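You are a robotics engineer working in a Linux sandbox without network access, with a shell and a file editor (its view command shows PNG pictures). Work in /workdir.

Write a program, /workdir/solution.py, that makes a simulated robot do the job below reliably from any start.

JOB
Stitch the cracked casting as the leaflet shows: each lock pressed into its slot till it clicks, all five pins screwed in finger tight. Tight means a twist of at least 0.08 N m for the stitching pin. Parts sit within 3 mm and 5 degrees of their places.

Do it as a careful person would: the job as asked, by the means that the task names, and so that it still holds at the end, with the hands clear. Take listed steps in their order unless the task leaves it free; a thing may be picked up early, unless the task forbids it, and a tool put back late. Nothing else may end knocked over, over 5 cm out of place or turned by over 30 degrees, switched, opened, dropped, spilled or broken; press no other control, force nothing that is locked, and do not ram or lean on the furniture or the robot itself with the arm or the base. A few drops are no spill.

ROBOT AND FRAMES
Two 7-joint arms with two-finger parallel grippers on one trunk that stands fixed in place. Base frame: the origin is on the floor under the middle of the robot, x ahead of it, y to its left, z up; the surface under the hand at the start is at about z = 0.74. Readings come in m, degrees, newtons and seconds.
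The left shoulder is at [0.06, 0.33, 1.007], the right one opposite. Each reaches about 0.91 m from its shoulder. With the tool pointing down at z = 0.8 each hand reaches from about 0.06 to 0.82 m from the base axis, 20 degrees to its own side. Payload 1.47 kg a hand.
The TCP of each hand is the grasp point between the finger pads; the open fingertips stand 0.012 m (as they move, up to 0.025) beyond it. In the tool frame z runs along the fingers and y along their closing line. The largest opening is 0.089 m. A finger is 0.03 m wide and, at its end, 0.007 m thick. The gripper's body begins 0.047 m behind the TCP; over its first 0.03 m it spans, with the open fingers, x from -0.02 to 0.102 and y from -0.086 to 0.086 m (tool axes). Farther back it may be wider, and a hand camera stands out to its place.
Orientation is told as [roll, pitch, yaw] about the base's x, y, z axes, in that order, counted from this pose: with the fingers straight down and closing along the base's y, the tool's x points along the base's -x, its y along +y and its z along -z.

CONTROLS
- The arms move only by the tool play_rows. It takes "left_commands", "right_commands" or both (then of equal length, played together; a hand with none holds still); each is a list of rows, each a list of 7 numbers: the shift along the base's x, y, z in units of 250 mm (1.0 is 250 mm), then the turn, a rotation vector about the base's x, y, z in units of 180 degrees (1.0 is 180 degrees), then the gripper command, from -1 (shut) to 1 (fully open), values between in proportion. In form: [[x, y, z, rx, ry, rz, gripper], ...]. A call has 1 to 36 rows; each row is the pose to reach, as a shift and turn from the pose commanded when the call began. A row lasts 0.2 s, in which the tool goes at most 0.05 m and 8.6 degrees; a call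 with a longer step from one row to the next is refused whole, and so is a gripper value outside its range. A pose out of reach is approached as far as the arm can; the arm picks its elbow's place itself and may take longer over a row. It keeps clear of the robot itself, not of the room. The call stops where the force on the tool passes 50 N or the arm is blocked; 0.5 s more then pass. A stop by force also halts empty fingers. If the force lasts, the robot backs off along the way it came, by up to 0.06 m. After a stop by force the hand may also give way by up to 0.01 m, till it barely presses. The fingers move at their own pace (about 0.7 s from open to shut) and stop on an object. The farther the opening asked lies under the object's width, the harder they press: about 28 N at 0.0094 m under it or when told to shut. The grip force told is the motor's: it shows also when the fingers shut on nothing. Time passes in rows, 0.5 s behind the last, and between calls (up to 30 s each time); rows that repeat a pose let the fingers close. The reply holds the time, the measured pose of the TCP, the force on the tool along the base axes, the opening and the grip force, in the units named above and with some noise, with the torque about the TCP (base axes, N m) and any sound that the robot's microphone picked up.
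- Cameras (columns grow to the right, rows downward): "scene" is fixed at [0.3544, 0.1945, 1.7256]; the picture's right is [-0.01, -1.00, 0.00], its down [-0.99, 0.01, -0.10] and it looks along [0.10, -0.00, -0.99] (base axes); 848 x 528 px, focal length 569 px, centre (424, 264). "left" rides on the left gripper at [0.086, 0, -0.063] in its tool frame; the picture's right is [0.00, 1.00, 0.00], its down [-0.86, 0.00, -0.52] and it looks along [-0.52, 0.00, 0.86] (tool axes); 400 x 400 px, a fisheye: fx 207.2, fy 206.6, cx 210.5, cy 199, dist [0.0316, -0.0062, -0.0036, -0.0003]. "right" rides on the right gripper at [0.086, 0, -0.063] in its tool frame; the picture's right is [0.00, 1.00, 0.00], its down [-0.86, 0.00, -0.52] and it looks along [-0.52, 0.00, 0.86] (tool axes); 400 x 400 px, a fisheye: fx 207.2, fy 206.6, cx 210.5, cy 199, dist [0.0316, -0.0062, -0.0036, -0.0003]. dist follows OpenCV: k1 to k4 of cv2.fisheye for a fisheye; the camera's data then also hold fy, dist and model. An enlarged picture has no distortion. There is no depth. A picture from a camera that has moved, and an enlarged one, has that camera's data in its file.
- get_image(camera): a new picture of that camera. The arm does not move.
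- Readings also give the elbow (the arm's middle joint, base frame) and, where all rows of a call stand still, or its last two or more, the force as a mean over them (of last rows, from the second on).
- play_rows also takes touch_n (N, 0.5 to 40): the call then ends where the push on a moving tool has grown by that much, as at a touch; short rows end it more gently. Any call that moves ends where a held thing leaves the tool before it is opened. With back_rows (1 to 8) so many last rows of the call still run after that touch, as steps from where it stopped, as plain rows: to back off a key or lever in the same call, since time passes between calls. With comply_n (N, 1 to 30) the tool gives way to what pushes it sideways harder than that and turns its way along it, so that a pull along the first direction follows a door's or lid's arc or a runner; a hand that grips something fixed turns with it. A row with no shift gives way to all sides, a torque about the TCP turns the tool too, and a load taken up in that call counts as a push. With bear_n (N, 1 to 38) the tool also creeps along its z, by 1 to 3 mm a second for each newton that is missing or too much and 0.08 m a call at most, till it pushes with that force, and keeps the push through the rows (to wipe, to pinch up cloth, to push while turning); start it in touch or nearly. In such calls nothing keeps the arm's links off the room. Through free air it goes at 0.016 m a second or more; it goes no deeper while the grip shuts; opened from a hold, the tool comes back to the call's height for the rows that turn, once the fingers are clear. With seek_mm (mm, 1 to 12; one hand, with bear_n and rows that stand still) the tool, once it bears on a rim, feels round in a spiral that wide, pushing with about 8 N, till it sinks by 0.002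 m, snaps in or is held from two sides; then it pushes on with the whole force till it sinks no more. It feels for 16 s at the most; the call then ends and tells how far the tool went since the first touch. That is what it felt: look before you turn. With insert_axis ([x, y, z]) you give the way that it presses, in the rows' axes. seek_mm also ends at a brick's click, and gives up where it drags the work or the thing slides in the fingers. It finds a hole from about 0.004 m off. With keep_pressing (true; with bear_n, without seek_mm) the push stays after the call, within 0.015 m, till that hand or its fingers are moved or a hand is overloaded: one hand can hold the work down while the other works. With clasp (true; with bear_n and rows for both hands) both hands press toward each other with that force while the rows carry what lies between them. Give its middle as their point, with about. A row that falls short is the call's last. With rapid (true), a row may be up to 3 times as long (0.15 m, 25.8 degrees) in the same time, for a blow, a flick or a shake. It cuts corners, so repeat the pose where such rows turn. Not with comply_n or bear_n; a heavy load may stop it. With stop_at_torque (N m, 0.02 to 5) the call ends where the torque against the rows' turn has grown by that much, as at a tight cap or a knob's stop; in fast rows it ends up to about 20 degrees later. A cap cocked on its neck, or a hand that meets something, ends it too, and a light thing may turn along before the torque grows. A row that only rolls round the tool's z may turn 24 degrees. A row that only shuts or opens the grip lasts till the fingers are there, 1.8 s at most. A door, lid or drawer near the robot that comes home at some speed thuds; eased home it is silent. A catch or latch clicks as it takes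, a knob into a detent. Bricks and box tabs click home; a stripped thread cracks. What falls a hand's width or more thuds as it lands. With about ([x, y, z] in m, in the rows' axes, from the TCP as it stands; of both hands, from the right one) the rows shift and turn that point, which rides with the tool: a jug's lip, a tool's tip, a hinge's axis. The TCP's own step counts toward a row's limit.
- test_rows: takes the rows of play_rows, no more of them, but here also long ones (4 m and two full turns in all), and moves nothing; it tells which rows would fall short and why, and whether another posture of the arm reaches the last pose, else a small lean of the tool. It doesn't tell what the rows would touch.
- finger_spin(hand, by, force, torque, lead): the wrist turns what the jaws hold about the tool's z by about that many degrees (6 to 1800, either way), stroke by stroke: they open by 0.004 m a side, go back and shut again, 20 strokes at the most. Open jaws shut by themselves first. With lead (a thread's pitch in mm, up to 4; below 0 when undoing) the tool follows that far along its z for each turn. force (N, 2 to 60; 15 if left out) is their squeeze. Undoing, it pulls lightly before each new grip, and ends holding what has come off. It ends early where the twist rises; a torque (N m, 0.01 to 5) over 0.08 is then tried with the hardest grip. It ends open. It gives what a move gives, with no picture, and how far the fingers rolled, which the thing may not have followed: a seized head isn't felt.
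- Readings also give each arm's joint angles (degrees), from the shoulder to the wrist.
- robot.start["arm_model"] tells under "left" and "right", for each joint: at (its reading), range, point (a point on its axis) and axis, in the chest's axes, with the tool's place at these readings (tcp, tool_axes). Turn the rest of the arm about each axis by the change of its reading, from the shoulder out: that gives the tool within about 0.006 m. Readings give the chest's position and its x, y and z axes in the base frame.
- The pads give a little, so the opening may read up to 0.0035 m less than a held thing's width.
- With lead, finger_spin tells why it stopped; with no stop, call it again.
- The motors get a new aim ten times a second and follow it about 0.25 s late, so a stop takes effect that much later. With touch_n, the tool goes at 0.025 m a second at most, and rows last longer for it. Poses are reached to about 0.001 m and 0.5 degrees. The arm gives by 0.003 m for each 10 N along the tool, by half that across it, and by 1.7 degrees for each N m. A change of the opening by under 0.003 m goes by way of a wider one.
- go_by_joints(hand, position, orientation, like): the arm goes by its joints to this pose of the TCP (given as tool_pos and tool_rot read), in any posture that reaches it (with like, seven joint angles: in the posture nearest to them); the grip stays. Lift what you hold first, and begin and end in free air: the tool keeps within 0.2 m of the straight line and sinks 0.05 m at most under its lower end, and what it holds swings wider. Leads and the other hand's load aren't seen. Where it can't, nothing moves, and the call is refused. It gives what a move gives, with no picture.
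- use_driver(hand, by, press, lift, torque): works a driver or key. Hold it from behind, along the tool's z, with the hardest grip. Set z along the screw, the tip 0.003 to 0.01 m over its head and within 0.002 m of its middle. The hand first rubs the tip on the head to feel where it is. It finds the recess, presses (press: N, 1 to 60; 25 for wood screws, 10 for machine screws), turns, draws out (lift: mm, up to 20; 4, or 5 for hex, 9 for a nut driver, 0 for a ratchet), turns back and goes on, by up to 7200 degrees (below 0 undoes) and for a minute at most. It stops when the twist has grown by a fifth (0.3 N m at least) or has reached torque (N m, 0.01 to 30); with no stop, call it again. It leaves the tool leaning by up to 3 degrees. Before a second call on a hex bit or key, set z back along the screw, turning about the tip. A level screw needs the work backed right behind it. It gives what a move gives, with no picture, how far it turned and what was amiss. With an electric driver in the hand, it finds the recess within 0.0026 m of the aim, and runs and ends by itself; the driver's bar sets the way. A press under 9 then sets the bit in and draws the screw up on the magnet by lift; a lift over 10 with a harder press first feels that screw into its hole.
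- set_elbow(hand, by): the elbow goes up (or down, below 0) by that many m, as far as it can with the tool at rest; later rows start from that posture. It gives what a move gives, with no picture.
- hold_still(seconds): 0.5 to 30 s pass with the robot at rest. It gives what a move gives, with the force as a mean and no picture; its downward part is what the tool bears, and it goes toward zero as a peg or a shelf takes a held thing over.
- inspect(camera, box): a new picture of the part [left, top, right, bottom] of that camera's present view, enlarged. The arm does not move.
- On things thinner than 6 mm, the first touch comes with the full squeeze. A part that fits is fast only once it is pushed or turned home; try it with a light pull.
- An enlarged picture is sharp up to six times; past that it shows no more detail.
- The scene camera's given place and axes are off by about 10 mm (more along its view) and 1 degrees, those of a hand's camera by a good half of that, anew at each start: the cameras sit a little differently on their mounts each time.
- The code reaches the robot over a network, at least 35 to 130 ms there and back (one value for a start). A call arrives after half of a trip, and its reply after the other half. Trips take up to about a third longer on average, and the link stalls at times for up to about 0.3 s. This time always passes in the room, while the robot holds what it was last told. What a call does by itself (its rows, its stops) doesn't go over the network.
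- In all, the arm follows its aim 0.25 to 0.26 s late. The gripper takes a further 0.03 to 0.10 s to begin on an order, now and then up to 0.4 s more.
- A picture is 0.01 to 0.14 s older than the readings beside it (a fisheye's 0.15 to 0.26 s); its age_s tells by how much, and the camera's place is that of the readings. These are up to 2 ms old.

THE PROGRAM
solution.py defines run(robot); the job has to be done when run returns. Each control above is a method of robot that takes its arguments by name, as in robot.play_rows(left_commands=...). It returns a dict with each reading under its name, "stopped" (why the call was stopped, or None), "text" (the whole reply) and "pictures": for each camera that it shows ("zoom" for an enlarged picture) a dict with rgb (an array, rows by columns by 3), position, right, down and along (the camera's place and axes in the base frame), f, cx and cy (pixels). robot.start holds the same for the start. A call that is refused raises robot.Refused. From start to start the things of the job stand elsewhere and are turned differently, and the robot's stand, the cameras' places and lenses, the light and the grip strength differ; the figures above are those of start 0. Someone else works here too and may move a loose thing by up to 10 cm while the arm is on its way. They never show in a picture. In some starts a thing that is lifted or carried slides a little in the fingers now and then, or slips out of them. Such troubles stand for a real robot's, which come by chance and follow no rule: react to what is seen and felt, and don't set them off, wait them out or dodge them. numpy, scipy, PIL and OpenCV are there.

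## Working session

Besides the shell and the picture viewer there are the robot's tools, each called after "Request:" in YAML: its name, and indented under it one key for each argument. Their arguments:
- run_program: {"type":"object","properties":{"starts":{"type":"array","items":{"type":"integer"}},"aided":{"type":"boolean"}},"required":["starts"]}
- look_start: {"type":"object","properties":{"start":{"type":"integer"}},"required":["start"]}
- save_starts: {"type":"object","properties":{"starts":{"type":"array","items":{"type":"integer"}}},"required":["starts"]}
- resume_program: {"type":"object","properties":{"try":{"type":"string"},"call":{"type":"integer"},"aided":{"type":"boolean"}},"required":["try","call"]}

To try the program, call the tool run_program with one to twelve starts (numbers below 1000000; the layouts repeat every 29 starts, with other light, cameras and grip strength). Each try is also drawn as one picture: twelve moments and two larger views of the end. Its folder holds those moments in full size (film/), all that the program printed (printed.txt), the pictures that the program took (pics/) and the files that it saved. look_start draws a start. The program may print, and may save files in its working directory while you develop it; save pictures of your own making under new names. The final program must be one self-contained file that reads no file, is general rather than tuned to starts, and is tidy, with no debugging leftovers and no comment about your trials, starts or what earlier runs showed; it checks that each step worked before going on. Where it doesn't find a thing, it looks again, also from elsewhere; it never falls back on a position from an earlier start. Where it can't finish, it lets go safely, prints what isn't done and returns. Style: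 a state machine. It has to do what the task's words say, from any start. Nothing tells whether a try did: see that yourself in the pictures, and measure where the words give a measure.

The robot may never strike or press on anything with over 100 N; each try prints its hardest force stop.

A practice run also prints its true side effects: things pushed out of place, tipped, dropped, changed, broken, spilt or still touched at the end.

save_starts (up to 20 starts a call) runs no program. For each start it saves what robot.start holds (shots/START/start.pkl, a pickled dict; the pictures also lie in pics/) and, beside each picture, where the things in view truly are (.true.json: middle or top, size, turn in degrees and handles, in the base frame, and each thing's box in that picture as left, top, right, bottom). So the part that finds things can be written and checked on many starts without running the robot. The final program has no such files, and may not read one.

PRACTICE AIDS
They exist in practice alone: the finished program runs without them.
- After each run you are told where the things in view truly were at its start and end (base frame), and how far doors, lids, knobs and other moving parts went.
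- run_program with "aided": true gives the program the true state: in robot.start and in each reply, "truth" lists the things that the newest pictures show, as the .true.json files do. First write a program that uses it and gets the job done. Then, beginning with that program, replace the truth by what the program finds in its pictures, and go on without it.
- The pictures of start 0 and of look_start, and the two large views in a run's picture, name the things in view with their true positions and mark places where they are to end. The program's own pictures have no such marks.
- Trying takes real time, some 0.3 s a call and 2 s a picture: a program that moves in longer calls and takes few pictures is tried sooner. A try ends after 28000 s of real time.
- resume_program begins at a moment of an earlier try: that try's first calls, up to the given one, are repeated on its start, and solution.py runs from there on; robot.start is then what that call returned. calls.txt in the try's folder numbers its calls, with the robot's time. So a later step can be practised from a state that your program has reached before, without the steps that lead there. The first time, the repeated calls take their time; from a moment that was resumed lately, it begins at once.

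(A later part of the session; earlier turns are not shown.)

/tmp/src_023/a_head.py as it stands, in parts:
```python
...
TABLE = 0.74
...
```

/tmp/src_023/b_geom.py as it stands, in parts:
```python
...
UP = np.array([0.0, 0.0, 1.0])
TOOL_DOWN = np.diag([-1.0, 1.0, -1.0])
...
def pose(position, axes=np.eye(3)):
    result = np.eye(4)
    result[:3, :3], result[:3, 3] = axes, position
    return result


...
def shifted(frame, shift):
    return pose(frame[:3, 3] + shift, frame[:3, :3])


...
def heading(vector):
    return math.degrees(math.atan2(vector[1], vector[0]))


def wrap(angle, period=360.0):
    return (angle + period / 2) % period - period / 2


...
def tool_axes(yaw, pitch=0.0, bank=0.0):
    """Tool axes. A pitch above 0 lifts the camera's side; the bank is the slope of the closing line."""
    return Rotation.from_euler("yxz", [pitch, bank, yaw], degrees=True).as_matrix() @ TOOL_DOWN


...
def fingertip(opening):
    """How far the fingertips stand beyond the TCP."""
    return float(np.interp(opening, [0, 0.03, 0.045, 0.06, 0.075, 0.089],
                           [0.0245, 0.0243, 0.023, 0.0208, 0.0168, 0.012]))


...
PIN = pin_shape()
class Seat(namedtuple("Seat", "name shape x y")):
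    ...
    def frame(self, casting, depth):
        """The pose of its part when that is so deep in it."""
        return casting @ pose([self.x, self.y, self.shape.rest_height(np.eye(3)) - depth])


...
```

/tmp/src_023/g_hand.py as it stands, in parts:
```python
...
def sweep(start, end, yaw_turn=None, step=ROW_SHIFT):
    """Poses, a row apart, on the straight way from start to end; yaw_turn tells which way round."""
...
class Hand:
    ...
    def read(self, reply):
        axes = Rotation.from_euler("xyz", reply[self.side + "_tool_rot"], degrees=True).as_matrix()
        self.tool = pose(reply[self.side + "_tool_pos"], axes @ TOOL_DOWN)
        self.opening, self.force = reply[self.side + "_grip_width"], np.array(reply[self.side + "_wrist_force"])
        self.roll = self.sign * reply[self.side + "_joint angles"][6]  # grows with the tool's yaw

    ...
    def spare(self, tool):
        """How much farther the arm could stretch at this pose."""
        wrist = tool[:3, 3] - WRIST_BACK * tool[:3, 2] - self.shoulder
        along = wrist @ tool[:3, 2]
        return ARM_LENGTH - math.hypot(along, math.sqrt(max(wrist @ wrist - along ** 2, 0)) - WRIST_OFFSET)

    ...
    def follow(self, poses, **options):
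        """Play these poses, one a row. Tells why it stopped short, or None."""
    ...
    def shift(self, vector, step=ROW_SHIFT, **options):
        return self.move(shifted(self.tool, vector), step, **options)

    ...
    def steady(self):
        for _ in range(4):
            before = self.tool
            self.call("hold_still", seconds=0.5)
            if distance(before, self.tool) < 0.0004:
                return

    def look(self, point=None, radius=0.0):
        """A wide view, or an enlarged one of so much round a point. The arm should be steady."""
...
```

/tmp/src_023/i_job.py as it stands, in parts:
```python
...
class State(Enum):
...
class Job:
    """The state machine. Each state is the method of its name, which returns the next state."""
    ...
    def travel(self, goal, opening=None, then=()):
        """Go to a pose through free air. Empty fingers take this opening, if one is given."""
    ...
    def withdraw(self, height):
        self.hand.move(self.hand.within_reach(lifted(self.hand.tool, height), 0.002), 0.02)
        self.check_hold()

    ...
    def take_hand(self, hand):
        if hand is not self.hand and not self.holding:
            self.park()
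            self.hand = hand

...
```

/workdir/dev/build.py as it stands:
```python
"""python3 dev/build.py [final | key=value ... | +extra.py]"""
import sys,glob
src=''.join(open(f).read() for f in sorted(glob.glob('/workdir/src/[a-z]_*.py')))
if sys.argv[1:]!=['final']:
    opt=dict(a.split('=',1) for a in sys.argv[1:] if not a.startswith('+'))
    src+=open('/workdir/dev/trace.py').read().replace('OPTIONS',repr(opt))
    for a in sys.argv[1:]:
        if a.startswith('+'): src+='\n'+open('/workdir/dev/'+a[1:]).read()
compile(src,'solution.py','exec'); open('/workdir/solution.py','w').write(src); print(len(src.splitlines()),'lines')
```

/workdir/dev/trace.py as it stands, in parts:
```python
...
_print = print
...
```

```bash
cd /workdir; cat src/b_geom.py; cat dev/trace.py
```

```text
# ---------------------------------------------------------------------------- geometry

UP = np.array([0.0, 0.0, 1.0])
TOOL_DOWN = np.diag([-1.0, 1.0, -1.0])


def turn(vector):
    """Rotation matrix of a rotation vector in degrees."""
    return Rotation.from_rotvec(vector, degrees=True).as_matrix()


def turn_between(start, end):
    """Rotation vector (base axes, degrees) that takes one pose's axes to another's."""
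    return Rotation.from_matrix(end[:3, :3] @ start[:3, :3].T).as_rotvec(degrees=True)


def pose(position, axes=np.eye(3)):
    result = np.eye(4)
    result[:3, :3], result[:3, 3] = axes, position
    return result


def inverse(frame):
    return pose(-frame[:3, 3] @ frame[:3, :3], frame[:3, :3].T)


def shifted(frame, shift):
    return pose(frame[:3, 3] + shift, frame[:3, :3])


def moved(frame, change):
    """The pose after a shift (change[:3]) and a turn (change[3:]) in base axes."""
    return pose(frame[:3, 3] + change[:3], turn(change[3:6]) @ frame[:3, :3])


def nudged(frame, change):
    """The pose after a shift (change[:3]) and a turn (change[3:]) in its own axes."""
    return frame @ pose(change[:3], turn(change[3:6]))


def apply(frame, points):
    return np.asarray(points) @ frame[:3, :3].T + frame[:3, 3]


def unit(vector):
    return vector / np.maximum(np.linalg.norm(vector, axis=-1, keepdims=True), 1e-12)


def distance(a, b):
    """Distance between the origins of two poses."""
    return float(np.linalg.norm(a[:3, 3] - b[:3, 3]))


def heading(vector):
    return math.degrees(math.atan2(vector[1], vector[0]))


def wrap(angle, period=360.0):
    return (angle + period / 2) % period - period / 2


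def angle_between(a, b):
    return math.degrees(math.acos(np.clip(unit(a) @ unit(b), -1, 1)))


def tool_axes(yaw, pitch=0.0, bank=0.0):
    """Tool axes. A pitch above 0 lifts the camera's side; the bank is the slope of the closing line."""
    return Rotation.from_euler("yxz", [pitch, bank, yaw], degrees=True).as_matrix() @ TOOL_DOWN


def tool_yaw(tool):
    return heading(tool[:3, 1]) - 90.0


def tool_lean(tool):
    return angle_between(tool[:3, 2], -UP)


def ring(radius, z, count=24, x=0.0, phase=0.0):
    a = np.radians(phase + np.arange(count) * 360.0 / count)
    return np.c_[x + radius * np.cos(a), radius * np.sin(a), np.full(count, z)]


def corners(xs, ys, zs):
    return np.array(list(product(xs, ys, zs)), float)


def grid(radius, step):
    """Level offsets that fill a disc."""
    steps = np.arange(-int(radius / step), int(radius / step) + 1) * step
    offsets = corners(steps, steps, [0.0])
    return offsets[np.linalg.norm(offsets, axis=1) <= radius]


class Box(namedtuple("Box", "frame half")):
    def distances(self, points):
        """Distance of each point from the box, below 0 inside it."""
        beyond = np.abs((points - self.frame[:3, 3]) @ self.frame[:3, :3]) - self.half
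        return np.linalg.norm(np.maximum(beyond, 0), axis=-1) + np.minimum(beyond.max(-1), 0)

    @property
    def top(self):
        return self.frame[2, 3] + np.abs(self.frame[2, :3]) @ self.half

    def spans(self, points, margin=0.0):
        """Whether each point lies over or under this level box."""
        return np.all(np.abs((points - self.frame[:3, 3]) @ self.frame[:3, :2]) < np.add(self.half[:2], margin), -1)


# ---------------------------------------------------------------------------- shapes

def fingertip(opening):
    """How far the fingertips stand beyond the TCP."""
    return float(np.interp(opening, [0, 0.03, 0.045, 0.06, 0.075, 0.089],
                           [0.0245, 0.0243, 0.023, 0.0208, 0.0168, 0.012]))


def taper(front, back, spacing):
    """Points on the skin of a block between two rectangles, each given as (xs, ys, z)."""
    ends = np.array([corners(xs, ys, [z]).reshape(2, 2, 3) for xs, ys, z in (front, back)])
    for axis in range(3):
        count = math.ceil(np.linalg.norm(np.diff(ends, axis=axis), axis=-1).max() / spacing) + 1
        ends = np.linspace(ends.take(0, axis), ends.take(1, axis), count, axis=axis)
    skin = np.ones(ends.shape[:3], bool)
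    skin[1:-1, 1:-1, 1:-1] = False
    return ends[skin]


@lru_cache(maxsize=None)
def gripper_pieces(opening_mm):
    """The gripper as convex pieces (tool axes): those of the fingers, and those behind them."""
    inner, tip = opening_mm / 2000, fingertip(opening_mm / 1000)
    knuckle_y = np.interp(opening_mm, [0, 12, 30, 60, 89], [0.052, 0.057, 0.065, 0.077, 0.086])
    knuckle_z = np.interp(opening_mm, [0, 12, 30, 60, 89], [-0.032, -0.035, -0.042, -0.051, -0.064])
    pad, plate, link = (-FINGER_HALF_WIDTH, FINGER_HALF_WIDTH), (-0.011, 0.011), (-0.014, 0.014)
    finger = [taper((pad, (inner, inner + 0.007), tip), (pad, (inner, inner + 0.007), tip - 0.045), 0.004),
              taper((plate, (inner + 0.007, inner + 0.014), tip - 0.011),
                    (plate, (inner + 0.007, inner + 0.014), tip - 0.045), 0.007)]
    linkage = [taper((link, (inner + 0.002, inner + 0.020), tip - 0.036),
                     (link, (min(inner, 0.03), knuckle_y), knuckle_z), 0.009),
               taper((link, (0.03, knuckle_y), knuckle_z), (link, (0.03, 0.05), -0.095), 0.012)]
    body = [taper(((-0.025, 0.025), (-0.05, 0.05), -0.044), ((-0.038, 0.038), (-0.047, 0.047), -0.145), 0.013),
            taper(((-0.058, -0.03), (-0.022, 0.022), -0.076), ((-0.058, -0.03), (-0.022, 0.022), -0.12), 0.013),
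            taper(((0.073, 0.098), (-0.014, 0.014), -0.063), ((0.06, 0.108), (-0.014, 0.014), -0.09), 0.012),
            taper(((-0.045, 0.045), (-0.045, 0.045), -0.145), ((-0.06, 0.06), (-0.06, 0.06), -0.30), 0.03)]
    return finger + [p * [1, -1, 1] for p in finger], body + linkage + [p * [1, -1, 1] for p in linkage]


class Shape:
    """A kind of part: its convex pieces, the rim of its bright top if any, and the ways it can come to rest."""

    def __init__(self, name, pieces, top_rim, upright, toppled):
        self.name, self.pieces, self.top_rim = name, pieces, top_rim
        self.colour = "steel" if name == "pin" else "gold"
        self.skin = np.vstack(pieces)
        self.upright = upright
        self.rests = upright + toppled
        low, high = self.skin.min(0), self.skin.max(0)
        self.middle, self.half = (low + high) / 2, (high - low) / 2
        self.foot, self.radius = np.array([0, 0, low[2]]), float(np.linalg.norm(self.half))

    def rest_height(self, axes):
        """Height of the origin over the surface that the part rests on."""
        return -float((self.skin @ axes[2]).min())

    def box(self, frame):
        return Box(frame @ pose(self.middle), self.half)


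def lobe_places(lobes):
    return (np.arange(lobes) - (lobes - 1) / 2) * LOBE_PITCH


def lobed_rim(lobes, radius, centre):
    """Points on the level rim of a row of lobes, beside their outward directions."""
    around, rim = ring(1.0, 0.0, 36), []
    for i, offset in enumerate(lobe_places(lobes)):
        ends = ((i == 0) & (around[:, 0] < 0.5)) | ((i == lobes - 1) & (around[:, 0] > -0.5))
        outward = around[(np.abs(around[:, 1]) > 0.62) | ends]
        rim.append(np.c_[np.add(centre, [offset, 0, 0]) + radius * outward, outward])
    return np.vstack(rim)


def lock_shape(name, lobes):
    """A lock, with its origin in its middle and x along it."""
    xs, top = lobe_places(lobes), LOCK_HEIGHT / 2
    profile = ((LOBE_RADIUS - LEAD_IN / 2, -top), (LOBE_RADIUS, LEAD_IN - top), (LOBE_RADIUS, top))
    pieces = [np.vstack([ring(radius, z, 20, x) for radius, z in profile]) for x in xs]
    pieces.append(corners(xs[[0, -1]], (-WEB_HALF, WEB_HALF), (-top, top)))
    upright = [turn([0, 0, yaw]) for yaw in range(0, 180, 10)]
    toppled = [axes @ turn([90, 0, 0]) for axes in upright]
    return Shape(name, pieces, lobed_rim(lobes, LOBE_RADIUS, [0, 0, top]), upright, toppled)


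def pin_shape():
    """A pin, with its origin in the middle of its head, z towards its top and y across two flats."""
    corner = HEAD_FLATS / math.sqrt(3)
    profiles = ([(0.004, 0.0), (0.0044, 0.001), (0.005, 0.0187), (0.0029, 0.0203)], [(0.0029, 0.02), (0.0029, 0.024)])
    pieces = [np.vstack([ring(radius, z - PIN_TIP, 20) for radius, z in profile]) for profile in profiles]
    pieces.append(np.vstack([ring(corner, -HEAD_HALF, 6), ring(corner, HEAD_HALF, 6)]))
    toppled = [turn([0, 0, yaw]) @ turn([lean, 0, 0])
               for lean, step in ((30, 30), (58, 20), (90, 15)) for yaw in range(0, 360, step)]
    return Shape("pin", pieces, None, [np.eye(3)], toppled)


LOCKS = {7: lock_shape("long lock", 7), 5: lock_shape("medium lock", 5), 3: lock_shape("short lock", 3)}
PIN = pin_shape()


class Seat(namedtuple("Seat", "name shape x y")):
    """A slot or a hole of the casting."""

    @property
    def rim(self):
        lobes, radius = (1, HOLE_RADIUS) if self.shape is PIN else (len(self.shape.pieces) - 1, SLOT_RADIUS)
        return lobed_rim(lobes, radius, [self.x, self.y, 0])

    @property
    def depth(self):
        """How deep a part goes in before it has to be pressed or screwed."""
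        return HOLE_MOUTH if self.shape is PIN else SLOT_DEPTH

    @property
    def home_depth(self):
        return self.depth + THREAD_TRAVEL * (self.shape is PIN)

    def frame(self, casting, depth):
        """The pose of its part when that is so deep in it."""
        return casting @ pose([self.x, self.y, self.shape.rest_height(np.eye(3)) - depth])


SEATS = ([Seat(f"{LOCKS[lobes].name} {i % 2 + 1}", LOCKS[lobes], x, y) for i, (lobes, x, y) in enumerate(SLOTS)]
         + [Seat(f"pin {i + 1}", PIN, x, y) for i, (x, y) in enumerate(HOLES)])


# ======================= development tracing (not part of the final file)
import pickle as _pk, time as _tm, traceback as _tb
_LOG = open('log.txt', 'w'); _T = [0.0]; _N = [0]; _OPT = dict(OPTIONS)
def _p(*a):
    print('%7.1f' % _T[0], *a, file=_LOG, flush=True)
def _f(F): return '(%.4f %.4f %.4f|%s)' % (*F[:3, 3], ' '.join('%.1f' % v for v in Rotation.from_matrix(F[:3, :3]).as_euler('xyz', degrees=True)))
def _s(r): return None if r is None else '%s %s like %.2f sup %.2f' % (r.shape.name, _f(r.frame), r.likeness, r.support)
_print = print
def print(*a, **k):
    _print(*a, **k)
    if 'file' not in k: _print('%7.1f' % _T[0], '!!!', *a, file=_LOG, flush=True)
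_call = Hand.call; _TRUTH = [None]
def _tcall(self, control, **kw):
    r = _call(self, control, **kw); _T[0] = r.get('t', _T[0]); _N[0] += 1; s = self.side
    if r.get('truth'): _TRUTH[0] = r['truth']
    extra = [l[:160] for l in r['text'].split('\n') if l and not l.startswith(('left_', 'right_', 'chest', 't:', 'left joints', 'right joints'))]
    if control in ('get_image', 'inspect'): return r
    if control == 'test_rows':
        if 'every row' not in r['text']: _p('   test', extra)
        return r
    n = len(kw.get(s + '_commands', []))
    _p('  ', _N[0], s[0], control[:5], n or '', {k: v for k, v in kw.items() if not k.endswith('commands') and k != 'hand' and k != 'seconds'} or '', r[s + '_tool_pos'], r[s + '_tool_rot'], 'w', r[s + '_grip_width'], 'F', r[s + '_wrist_force'], 'Mz', r[s + '_moment'][2], 'j7 %.0f/%.0f' % (self.roll, self.roll_at(self.tool)), extra or '')
    return r
Hand.call = _tcall
_look = Hand.look; _V = [0]
def _tlook(self, point=None, radius=0.0):
    v = _look(self, point, radius); _V[0] += 1; v.n = _V[0]
    pic = dict(v.picture); pic['rgb'] = cv2.imencode('.png', np.ascontiguousarray(pic['rgb']))[1]
    _pk.dump(dict(pic=pic, tool=v.tool, opening=v.opening, lens=dict(self.lens.__dict__), point=point, side=self.side, truth=_TRUTH[0], state=_STATE[0], t=_T[0]), open('v%03d.pkl' % v.n, 'wb'))
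    _p('   look', v.n, 'call', _N[0], None if point is None else np.round(point, 3))
    return v
Hand.look = _tlook
def _near(r):
    if r is None or not _TRUTH[0]: return ''
    c = [t for t in _TRUTH[0] if 'stitching' in t['name']]
    if not c: return ''
    t = min(c, key=lambda t: np.linalg.norm(t['centre'] - r.middle))
    return 'TRUE %s err %s yaw %s tilt %s' % (t['name'][:6], np.round(1000 * (r.middle - t['centre']), 1), t['yaw'], t['tilt'])
def _wrap(name, show):
    g = globals()[name]
    def w(*a, **k):
        t = _tm.process_time(); r = g(*a, **k); _p('   ' + name, show(r, a), '%.1fs' % (_tm.process_time() - t)); return r
    globals()[name] = w
_wrap('locate', lambda r, a: (_s(r), _near(r)))
_wrap('locate_held', lambda r, a: (_s(r), 'moved', np.round(1000 * (r.frame - a[1])[:3, 3] @ a[2].tool[:3, :3], 1).tolist(), np.round(turn_between(a[1], r.frame) @ a[2].tool[:3, :3], 1).tolist(), _near(r)))
def _stepm(lock, view):
    F = lock.topped(UP).frame; red = cv2.GaussianBlur(np.float32(view.picture['rgb'][..., 2]), (0, 0), 0.6); size = 2 * round(0.0007 * view.scale(F[:3, 3])) + 1
    lines = cv2.morphologyEx(red, cv2.MORPH_BLACKHAT, cv2.getStructuringElement(cv2.MORPH_ELLIPSE, (size, size))); rim = lock.shape.top_rim
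    px = view.project(apply(F, rim[:, None, :3] - np.arange(0.0004, 0.0015, 0.0001)[:, None] * rim[:, None, 3:]))
    return 'stepm %.3f' % np.percentile((view.sample(lines * view.layer('clear'), px) / (np.median(view.sample(red, px)) + 1)).max(1), 80)
_wrap('right_way_up', lambda r, a: (_s(r), _stepm(*a)))
_wrap('locate_seated', lambda r, a: (_s(r), _near(r)))
_wrap('match_casting_near', lambda r, a: round(r[0], 2))
_wrap('refit_casting', lambda r, a: None if r is None else (np.round(1000 * (r - a[1])[:3, 3], 2).tolist(), round(turn_between(a[1], r)[2], 2)))
_wrap('calibrate', lambda r, a: None if r is None else (_f(r), _f(inverse(a[0].given) @ a[0].mount), a[0].gains))
_STATE = [None]
def _state(name):
    g = getattr(Job, name)
    def w(self):
        _STATE[0] = name; b = self.bench; t = _tm.process_time()
        _p('==', name.upper(), self.hand.side, 'call', _N[0], 'done', len(b.done))
        _pk.dump(dict(casting=b.casting, leaflet=b.leaflet, mat=b.mat and tuple(b.mat), rack=b.rack and tuple(b.rack), loose=[(p.shape.name, p.frame) for p in b.loose], filled=[SEATS.index(s) for s in b.filled], done=[SEATS.index(s) for s in b.done], lenses=[dict(h.lens.__dict__) for h in self.hands], hand=self.hand.side), open('b%04d_%s.pkl' % (_N[0], name), 'wb')) if name in ('choose', 'search', 'recover') else None
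        try: r = g(self)
        except Trouble: raise
        except Exception: _p(_tb.format_exc()); raise
        if name in ('search', 'find_casting'): _p('   map', 'casting', _f(b.casting), 'leaflet', b.leaflet is not None and _f(b.leaflet), 'rack', b.rack and _f(b.rack.frame), 'mat', b.mat and (_f(b.mat.frame), b.mat.half), 'missing', [(s.name, n) for s, n in b.missing().items()])
        if name in ('choose', 'examine') and r in (State.EXAMINE, State.PICK):
            G = self.grip; _p('   grip', G.hand.side, _s(G.part), 'cost %.1f width %.4f open %.3f pitch %.0f bank %.0f held' % (G.cost, G.width, G.opening, math.degrees(math.atan2(G.tool[2, 0], -G.tool[2, 2])), math.degrees(math.asin(G.tool[2, 1]))), np.round(1000 * G.held[:3, 3], 1), 'cpu %.1f' % (_tm.process_time() - t))
        if name in ('carry', 'align') and self.place: _p('   place', self.place.seat and self.place.seat.name, 'cost %.1f' % self.place.cost, _f(self.place.tool))
        if _OPT.get('stop') and eval(_OPT['stop'], globals(), dict(job=self, name=name, b=b)): return State.LEAVE if name != 'leave' else r
        return r
    setattr(Job, name, w)
for _st in State:
    if _st is not State.END: _state(_st.name.lower())
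```

```bash
cd /workdir; cat > dev/x5.py <<'E'
# practice only: does a pressing fingertip drag a part over the mat?
def _true(p):
    c=[t for t in _TRUTH[0] if 'stitching' in t['name']]; t=min(c,key=lambda t:np.linalg.norm(t['centre']-p)); return t
def _drag(self, spot, direction, force, yaw, tag):
    hand=self.hand
    tool=pose([spot[0],spot[1],TABLE+0.045+fingertip(0)],tool_axes(yaw))
    self.travel(tool,0.0)
    s1=hand.shift(-UP*0.043,0.0015,touch_n=force); z=hand.tool[2,3]-fingertip(0)-TABLE; f1=hand.force.copy()
    hand.steady(); f2=hand.force.copy()
    s2=hand.shift(direction*0.04,0.004,touch_n=12); f3=hand.force.copy()
    self.withdraw(0.08); hand.steady(); v=hand.look(spot+direction*0.02,0.07); hand.look()
    t=_true(spot+direction*0.02)
    _print(tag,'touch',s1,round(1000*z,1),f1,f2,'drag',s2,f3,'now',t['name'][:6],np.round(t['centre'],3),t['yaw'],t['tilt'],'v',v.n)
    return t
def _xchoose(self):
    b=self.bench; self.take_hand(self.hands[0])
    locks=[p for p in b.loose if p.shape is not PIN and self.hand.spare(pose(p.middle+UP*0.1,TOOL_DOWN))>0.05]
    b.loose=[p for p in b.loose if p.shape is PIN]
    for i,p in enumerate(locks[:4]):
        x=p.frame[:3,0]; y=p.frame[:3,1]; x=x*np.sign(x[1]); y=y*np.sign(y[1])
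        _print('was',p.shape.name,np.round(p.middle,3),round(heading(x)))
        yaw=180+wrap(heading(x),180)
        t=_drag(self,p.middle,x if i%2==0 else y,(2,2,5,5)[i],yaw,'along' if i%2==0 else 'across')
        t=_drag(self,np.array(t['centre']),-y,(2,2,5,5)[i],yaw,'across')
        t=_drag(self,np.array(t['centre']),-x,(2,2,5,5)[i],yaw,'along')
    return State.LEAVE
Job.choose=_xchoose
E
python3 dev/build.py +x5.py
```

```text
2190 lines
```

Request:
run_program:
  starts: [12]
  aided: true

```text
start 12: the program ran to its end; ended at 261 s after 176 calls; force stops 0; side effects: none; picture: runs/024_start12/film.png
truly, at the start (base frame, m): medium stitching lock middle [0.457, 0.294, 0.748], turned -31.0 degrees; long stitching lock middle [0.443, 0.427, 0.748], turned -179.0 degrees; long stitching lock middle [0.359, 0.225, 0.748], turned 163.0 degrees; medium stitching lock middle [0.505, 0.418, 0.748], turned 28.0 degrees; short stitching lock middle [0.694, 0.382, 0.748], turned 70.0 degrees; short stitching lock middle [0.343, 0.311, 0.748], turned 130.0 degrees; stitching pin middle [0.542, -0.042, 0.759], turned -156.0 degrees; stitching pin middle [0.407, -0.048, 0.759], turned -177.0 degrees; stitching pin middle [0.662, -0.196, 0.759], turned 49.0 degrees; stitching pin middle [0.647, 0.122, 0.759], turned -45.0 degrees; stitching pin middle [0.383, -0.113, 0.759], turned 105.0 degrees; pin rack middle [0.542, -0.115, 0.749], turned -90.0 degrees; brass wire wheel middle [0.482, -0.297, 0.747], turned -39.0 degrees; brass wire wheel middle [0.377, -0.297, 0.747], turned -56.0 degrees; cracked casting middle [0.532, 0.12, 0.753], turned -90.0 degrees; steel wire wheel middle [0.482, -0.391, 0.747], turned -90.0 degrees
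truly, at the end (base frame, m): medium stitching lock middle [0.457, 0.293, 0.748], turned -31.0 degrees; long stitching lock middle [0.443, 0.427, 0.748], turned -179.0 degrees; long stitching lock middle [0.359, 0.224, 0.748], turned 164.0 degrees; medium stitching lock middle [0.505, 0.418, 0.748], turned 28.0 degrees; short stitching lock middle [0.704, 0.379, 0.748], turned 71.0 degrees; short stitching lock middle [0.345, 0.312, 0.748], turned 130.0 degrees; stitching pin middle [0.542, -0.042, 0.759], turned -156.0 degrees; stitching pin middle [0.407, -0.048, 0.759], turned -177.0 degrees; stitching pin middle [0.662, -0.196, 0.759], turned 49.0 degrees; stitching pin middle [0.383, -0.113, 0.759], turned 105.0 degrees; steel wire wheel middle [0.377, -0.485, 0.747], turned -73.0 degrees; red nylon wheel middle [0.377, -0.391, 0.747], turned -22.0 degrees; red nylon wheel middle [0.482, -0.485, 0.747], turned -5.0 degrees; brush head gearbox middle [0.45, -0.635, 0.81], turned -90.0 degrees; steel wire wheel middle [0.482, -0.391, 0.747], turned -90.0 degrees; brass wire wheel middle [0.377, -0.297, 0.747], turned -56.0 degrees
.457 0.294 0.748] -31.0 0 v 30
across touch stopped in row 22 (left hand): the force on the tool changed by as much as was asked; the commanded pose now lies on the row's line, as far along as the tool got 15.9 [0.7 0.2 0.3] [ 0.1 -0.8  0.8] drag None [ 0.  -0.4 -0.6] now medium [0.457 0.294 0.748] -31.0 0 v 32
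along touch stopped in row 22 (left hand): the force on the tool changed by as much as was asked; the commanded pose now lies on the row's line, as far along as the tool got 15.8 [ 0.3 -0.1  0.4] [ 0.3 -0.3 -0.2] drag None [-0.4  1.   0.3] now medium [0.457 0.293 0.748] -31.0 0 v 34
was short lock [0.343 0.311 0.748] 40
along touch stopped in row 23 (left hand): the force on the tool changed by as much as was asked; the commanded pose now lies on the row's line, as far along as the tool got 16.0 [-1.   0.9  1.4] [0.2 0.4 0.3] drag None [ 0.1 -0.3 -0.4] now short  [0.346 0.313 0.748] 130.0 0 v 36
across touch stopped in row 23 (left hand): the force on the tool changed by as much as was asked; the commanded pose now lies on the row's line, as far along as the tool got 15.8 [-1.   0.5  1.2] [-0.3  0.4 -0.5] drag None [ 0.5 -0.3  0.1] now short  [0.346 0.313 0.748] 130.0 0 v 38
along touch stopped in row 22 (left hand): the force on the tool changed by as much as was asked; the commanded pose now lies on the row's line, as far along as the tool got 15.7 [-0.5  0.3  0.2] [-0.1  0.  -0.3] drag None [0.1 0.2 0.3] now short  [0.345 0.312 0.748] 130.0 0 v 40
was short lock [0.694 0.381 0.748] 160
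across touch stopped in row 23 (left hand): the force on the tool changed by as much as was asked; the commanded pose now lies on the row's line, as far along as the tool got 15.8 [-0.2 -0.1  0.8] [-0.3  1.1  0.5] drag None [ 1.4 -0.5  0.1] now short  [0.694 0.382 0.748] 71.0 0 v 42
across touch stopped in row 23 (left hand): the force on the tool changed by as much as was asked; the commanded pose now lies on the row's line, as far along as the tool got 15.8 [-0.1 -0.6  0.6] [-0.8 -0.8  0.3] drag None [ 1.3 -0.5 -0.6] now short  [0.695 0.383 0.748] 70.0 0 v 44
along touch stopped in row 23 (left hand): the force on the tool changed by as much as was asked; the commanded pose now lies on the row's line, as far along as the tool got 15.8 [-0.9 -1.   1. ] [ 0.2 -0.4 -0.2] drag None [ 0.1 -0.1  1.4] now short  [0.704 0.379 0.748] 71.0 0 v 46
Not done: long lock 1, long lock 2, medium lock 1, medium lock 2, short lock 1, short lock 2, pin 1, pin 2, pin 3, pin 4, pin 5
```

```bash
cd /workdir; python3 - <<'E'
s=open('dev/x5.py').read()
s=s.replace("s2=hand.shift(direction*0.04,0.004,touch_n=12); f3=hand.force.copy()","s2=hand.follow([hand.tool]*4+sweep(hand.tool,shifted(hand.tool,direction*0.04),step=0.003),bear_n=force); f3=hand.force.copy(); f2=round(1000*(hand.tool[2,3]-fingertip(0)-TABLE),1)")
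s=s.replace("'touch',s1,","'touch',bool(s1),").replace("'drag',s2,","'drag',s2 and s2[:60],").replace("(2,2,5,5)","(3,3,6,6)")
open('dev/x5.py','w').write(s)
E
python3 dev/build.py +x5.py
```

```text
2190 lines
```

Request:
run_program:
  starts: [12]
  aided: true

```text
start 12: the program ran to its end; ended at 287 s after 180 calls; force stops 0; side effects: none; picture: runs/025_start12/film.png
truly, at the start (base frame, m): medium stitching lock middle [0.457, 0.294, 0.748], turned -31.0 degrees; long stitching lock middle [0.443, 0.427, 0.748], turned -179.0 degrees; long stitching lock middle [0.359, 0.225, 0.748], turned 163.0 degrees; medium stitching lock middle [0.505, 0.418, 0.748], turned 28.0 degrees; short stitching lock middle [0.694, 0.382, 0.748], turned 70.0 degrees; short stitching lock middle [0.343, 0.311, 0.748], turned 130.0 degrees; stitching pin middle [0.542, -0.042, 0.759], turned -156.0 degrees; stitching pin middle [0.407, -0.048, 0.759], turned -177.0 degrees; stitching pin middle [0.662, -0.196, 0.759], turned 49.0 degrees; stitching pin middle [0.647, 0.122, 0.759], turned -45.0 degrees; stitching pin middle [0.383, -0.113, 0.759], turned 105.0 degrees; pin rack middle [0.542, -0.115, 0.749], turned -90.0 degrees; brass wire wheel middle [0.482, -0.297, 0.747], turned -39.0 degrees; brass wire wheel middle [0.377, -0.297, 0.747], turned -56.0 degrees; cracked casting middle [0.532, 0.12, 0.753], turned -90.0 degrees; steel wire wheel middle [0.482, -0.391, 0.747], turned -90.0 degrees
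truly, at the end (base frame, m): medium stitching lock middle [0.469, 0.29, 0.745], turned -31.0 degrees; long stitching lock middle [0.443, 0.427, 0.748], turned -179.0 degrees; long stitching lock middle [0.38, 0.151, 0.748], turned 167.0 degrees; medium stitching lock middle [0.505, 0.418, 0.748], turned 28.0 degrees; short stitching lock middle [0.725, 0.372, 0.748], turned 71.0 degrees; short stitching lock middle [0.348, 0.218, 0.745], turned 143.0 degrees; stitching pin middle [0.542, -0.042, 0.759], turned -156.0 degrees; stitching pin middle [0.407, -0.048, 0.759], turned -177.0 degrees; stitching pin middle [0.662, -0.196, 0.759], turned 49.0 degrees; stitching pin middle [0.647, 0.122, 0.759], turned -45.0 degrees; stitching pin middle [0.383, -0.113, 0.759], turned 105.0 degrees; steel wire wheel middle [0.377, -0.485, 0.747], turned -73.0 degrees; red nylon wheel middle [0.377, -0.391, 0.747], turned -22.0 degrees; red nylon wheel middle [0.482, -0.485, 0.747], turned -5.0 degrees; brush head gearbox middle [0.45, -0.635, 0.81], turned -90.0 degrees; steel wire wheel middle [0.482, -0.391, 0.747], turned -90.0 degrees
was medium lock [0.458 0.296 0.748] 59
along touch True 15.8 [0.2 0.7 1. ] 15.9 drag None [-0.5  0.2  4.1] now medium [0.478 0.328 0.748] -31.0 0 v 24
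across touch True 15.8 [-0.1  0.6  0.2] 7.1 drag None [-0.9  0.2  0.3] now medium [0.488 0.323 0.745] -31.0 90 v 26
along touch True 9.9 [0.4 0.2 0.2] 9.8 drag None [0.6 1.6 3.2] now medium [0.469 0.29  0.745] -31.0 90 v 28
was long lock [0.359 0.226 0.748] 73
across touch False 1.7 [ 0.5 -0.8 -1. ] -0.2 drag None [ 2.4 -0.1  3.2] now short  [0.343 0.311 0.748] 130.0 0 v 30
across touch True 15.7 [-1.  -0.4  0.4] 13.5 drag None [ 0.4 -0.6 -0.5] now short  [0.364 0.3   0.745] 142.0 90 v 32
along touch True 9.6 [-0.4  0.3  0.1] 9.6 drag None [-0.6  1.7  4.3] now short  [0.355 0.268 0.745] 143.0 90 v 34
was short lock [0.343 0.311 0.748] 40
along touch False 2.2 [ 0.2  0.9 -0.6] 0.0 drag None [-0.9 -1.5  3.2] now short  [0.355 0.268 0.745] 143.0 90 v 36
across touch True 9.9 [0.2 0.6 0.9] 9.7 drag None [-1.4  2.2  8. ] now short  [0.377 0.243 0.745] 143.0 90 v 38
along touch True 9.7 [ 0.3 -0.6  1. ] 10.0 drag None [1.9 2.5 6.5] now short  [0.348 0.218 0.745] 143.0 90 v 40
was short lock [0.694 0.381 0.748] 160
across touch True 15.8 [ 0.3 -0.2  0.4] 15.8 drag None [-0.9 -1.9  6.9] now short  [0.709 0.418 0.748] 70.0 0 v 42
across touch True 15.7 [-0.8 -0.8  0.7] 15.8 drag None [0.9 0.9 5. ] now short  [0.696 0.381 0.748] 71.0 0 v 44
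along touch True 15.9 [0.1 0.  0.8] 15.9 drag None [-1.5  0.9  5.7] now short  [0.725 0.372 0.748] 71.0 0 v 46
Not done: long lock 1, long lock 2, medium lock 1, medium lock 2, short lock 1, short lock 2, pin 1, pin 2, pin 3, pin 4, pin 5
```

```bash
cd /workdir; cat runs/025_start12/printed.txt | cut -c1-170; grep bear_n runs/025_start12/log.txt | cut -c1-330 | head -4
```

```text
was medium lock [0.458 0.296 0.748] 59
along touch True 15.8 [0.2 0.7 1. ] 15.9 drag None [-0.5  0.2  4.1] now medium [0.478 0.328 0.748] -31.0 0 v 24
across touch True 15.8 [-0.1  0.6  0.2] 7.1 drag None [-0.9  0.2  0.3] now medium [0.488 0.323 0.745] -31.0 90 v 26
along touch True 9.9 [0.4 0.2 0.2] 9.8 drag None [0.6 1.6 3.2] now medium [0.469 0.29  0.745] -31.0 90 v 28
was long lock [0.359 0.226 0.748] 73
across touch False 1.7 [ 0.5 -0.8 -1. ] -0.2 drag None [ 2.4 -0.1  3.2] now short  [0.343 0.311 0.748] 130.0 0 v 30
across touch True 15.7 [-1.  -0.4  0.4] 13.5 drag None [ 0.4 -0.6 -0.5] now short  [0.364 0.3   0.745] 142.0 90 v 32
along touch True 9.6 [-0.4  0.3  0.1] 9.6 drag None [-0.6  1.7  4.3] now short  [0.355 0.268 0.745] 143.0 90 v 34
was short lock [0.343 0.311 0.748] 40
along touch False 2.2 [ 0.2  0.9 -0.6] 0.0 drag None [-0.9 -1.5  3.2] now short  [0.355 0.268 0.745] 143.0 90 v 36
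across touch True 9.9 [0.2 0.6 0.9] 9.7 drag None [-1.4  2.2  8. ] now short  [0.377 0.243 0.745] 143.0 90 v 38
along touch True 9.7 [ 0.3 -0.6  1. ] 10.0 drag None [1.9 2.5 6.5] now short  [0.348 0.218 0.745] 143.0 90 v 40
was short lock [0.694 0.381 0.748] 160
across touch True 15.8 [ 0.3 -0.2  0.4] 15.8 drag None [-0.9 -1.9  6.9] now short  [0.709 0.418 0.748] 70.0 0 v 42
across touch True 15.7 [-0.8 -0.8  0.7] 15.8 drag None [0.9 0.9 5. ] now short  [0.696 0.381 0.748] 71.0 0 v 44
along touch True 15.9 [0.1 0.  0.8] 15.9 drag None [-1.5  0.9  5.7] now short  [0.725 0.372 0.748] 71.0 0 v 46
Not done: long lock 1, long lock 2, medium lock 1, medium lock 2, short lock 1, short lock 2, pin 1, pin 2, pin 3, pin 4, pin 5
  107.1    67 l play_ 18 {'bear_n': 3} [0.478, 0.3306, 0.7804] [0.0, 0.0, -120.6] w 0.0002 F [-0.5, 0.2, 4.1] Mz -0.01 j7 51/59 
  120.8    76 l play_ 18 {'bear_n': 3} [0.5127, 0.3072, 0.7716] [-0.1, 0.1, -120.6] w 0.0002 F [-0.9, 0.2, 0.3] Mz -0.04 j7 52/62 
  135.8    85 l play_ 18 {'bear_n': 3} [0.4677, 0.2883, 0.7743] [-0.1, -0.1, -120.6] w 0.0002 F [0.6, 1.6, 3.2] Mz 0.0 j7 58/65 
  152.1    94 l play_ 18 {'bear_n': 3} [0.3218, 0.2375, 0.7643] [0.1, 0.0, -106.6] w 0.0002 F [2.4, -0.1, 3.2] Mz -0.02 j7 97/93 
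```

```bash
cd /workdir; wc -l dev/x[123].py; cat dev/x3.py | head -60; cat dev/edit.py dev/brief.py; grep -n "def level_grid" -A6 src/*.py
```

```text
  30 dev/x1.py
  10 dev/x2.py
  13 dev/x3.py
  53 total
_rwu=right_way_up; _FLAG=[None]
def right_way_up(lock,view):
    r=_rwu(lock,view)
    return r._replace(frame=overturned(r.frame)) if lock.shape is _FLAG[0] else r
_pull=Job.pull
def _xpull(self):
    _FLAG[0]=None; return _pull(self)
Job.pull=_xpull
def run(robot):
    global _K
    y=robot.start['truth'][0]['centre'][0] if robot.start.get('truth') else 0
    _K=int(round(y*1000))%3; _FLAG[0]=LOCKS[(7,5,3)[_K]]; print('flip',_FLAG[0].name)
    Job(robot).run()
def sub(f,a,b):
    f='/workdir/src/'+f if '/' not in f else f
    s=open(f).read(); assert s.count(a)==1,(f,a,s.count(a)); open(f,'w').write(s.replace(a,b))
"""python3 dev/brief.py RUNGLOB : one line for each part's handling, and all troubles"""
import sys,glob,re
for f in sorted(glob.glob('/workdir/runs/%s/log.txt'%sys.argv[1])):
    print('#####',f.split('/')[-2]); line=''; L=open(f).read().split('\n')
    for l in L:
        m=re.match(r'\s*([\d.]+) == (\w+) (\w+) call (\d+)',l)
        if m:
            t,st,h,c=m.groups()
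            if st=='CHOOSE': print(line); line='%4.0f c%s %s'%(float(t),c,h[0])
            elif st not in('EXAMINE','PICK','CARRY','ALIGN','INSERT','PRESS','VERIFY','SCREW'): line+=' '+st
        elif '   grip ' in l:
            m=re.search(r'grip (\w)\w+ (\w+).*?\|(\S+) (\S+) .*cost (\S+) width (\S+) open (\S+) pitch (\S+) bank (\S+)',l); g=' [%s %s%s c%s p%s b%s]'%(m[1],m[2],'' if abs(float(m[3]))+abs(float(m[4]))<3 else ' tilt'+m[3],m[5],m[8],m[9])
            line=re.sub(r' \[[^\[]*\]$','',line)+g
        elif 'locate_held' in l:
            m=re.search(r"sup (\S+)', 'moved', \[(.*?)\], \[(.*?)\]",l); line+=' held(%s|%s|%s)'%(m[1],m[2].replace(',',''),m[3].replace(',',''))
        elif 'seek_mm' in l: line+=' SEEK'
        elif 'heard' in l: line+=' '+re.search(r"heard: ([^'\"]*)",l)[1]
        elif '!!!' in l: line+=' <<'+l.split('!!! ')[1]+'>>'
        elif 'Traceback' in l: line+=' TRACEBACK'
    print(line, 'end', L[-2][:8])
src/d_casting.py:5:def level_grid(centre, radius, step):
src/d_casting.py-6-    """Square grid of points on a level plane, with x growing along its columns and y along its rows."""
src/d_casting.py-7-    steps = np.arange(-round(radius / step), round(radius / step) + 1) * step
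src/d_casting.py-8-    return centre + np.stack([*np.meshgrid(steps, steps), np.zeros((len(steps), len(steps)))], -1)
src/d_casting.py-9-
src/d_casting.py-10-
src/d_casting.py-11-@lru_cache(maxsize=None)
```

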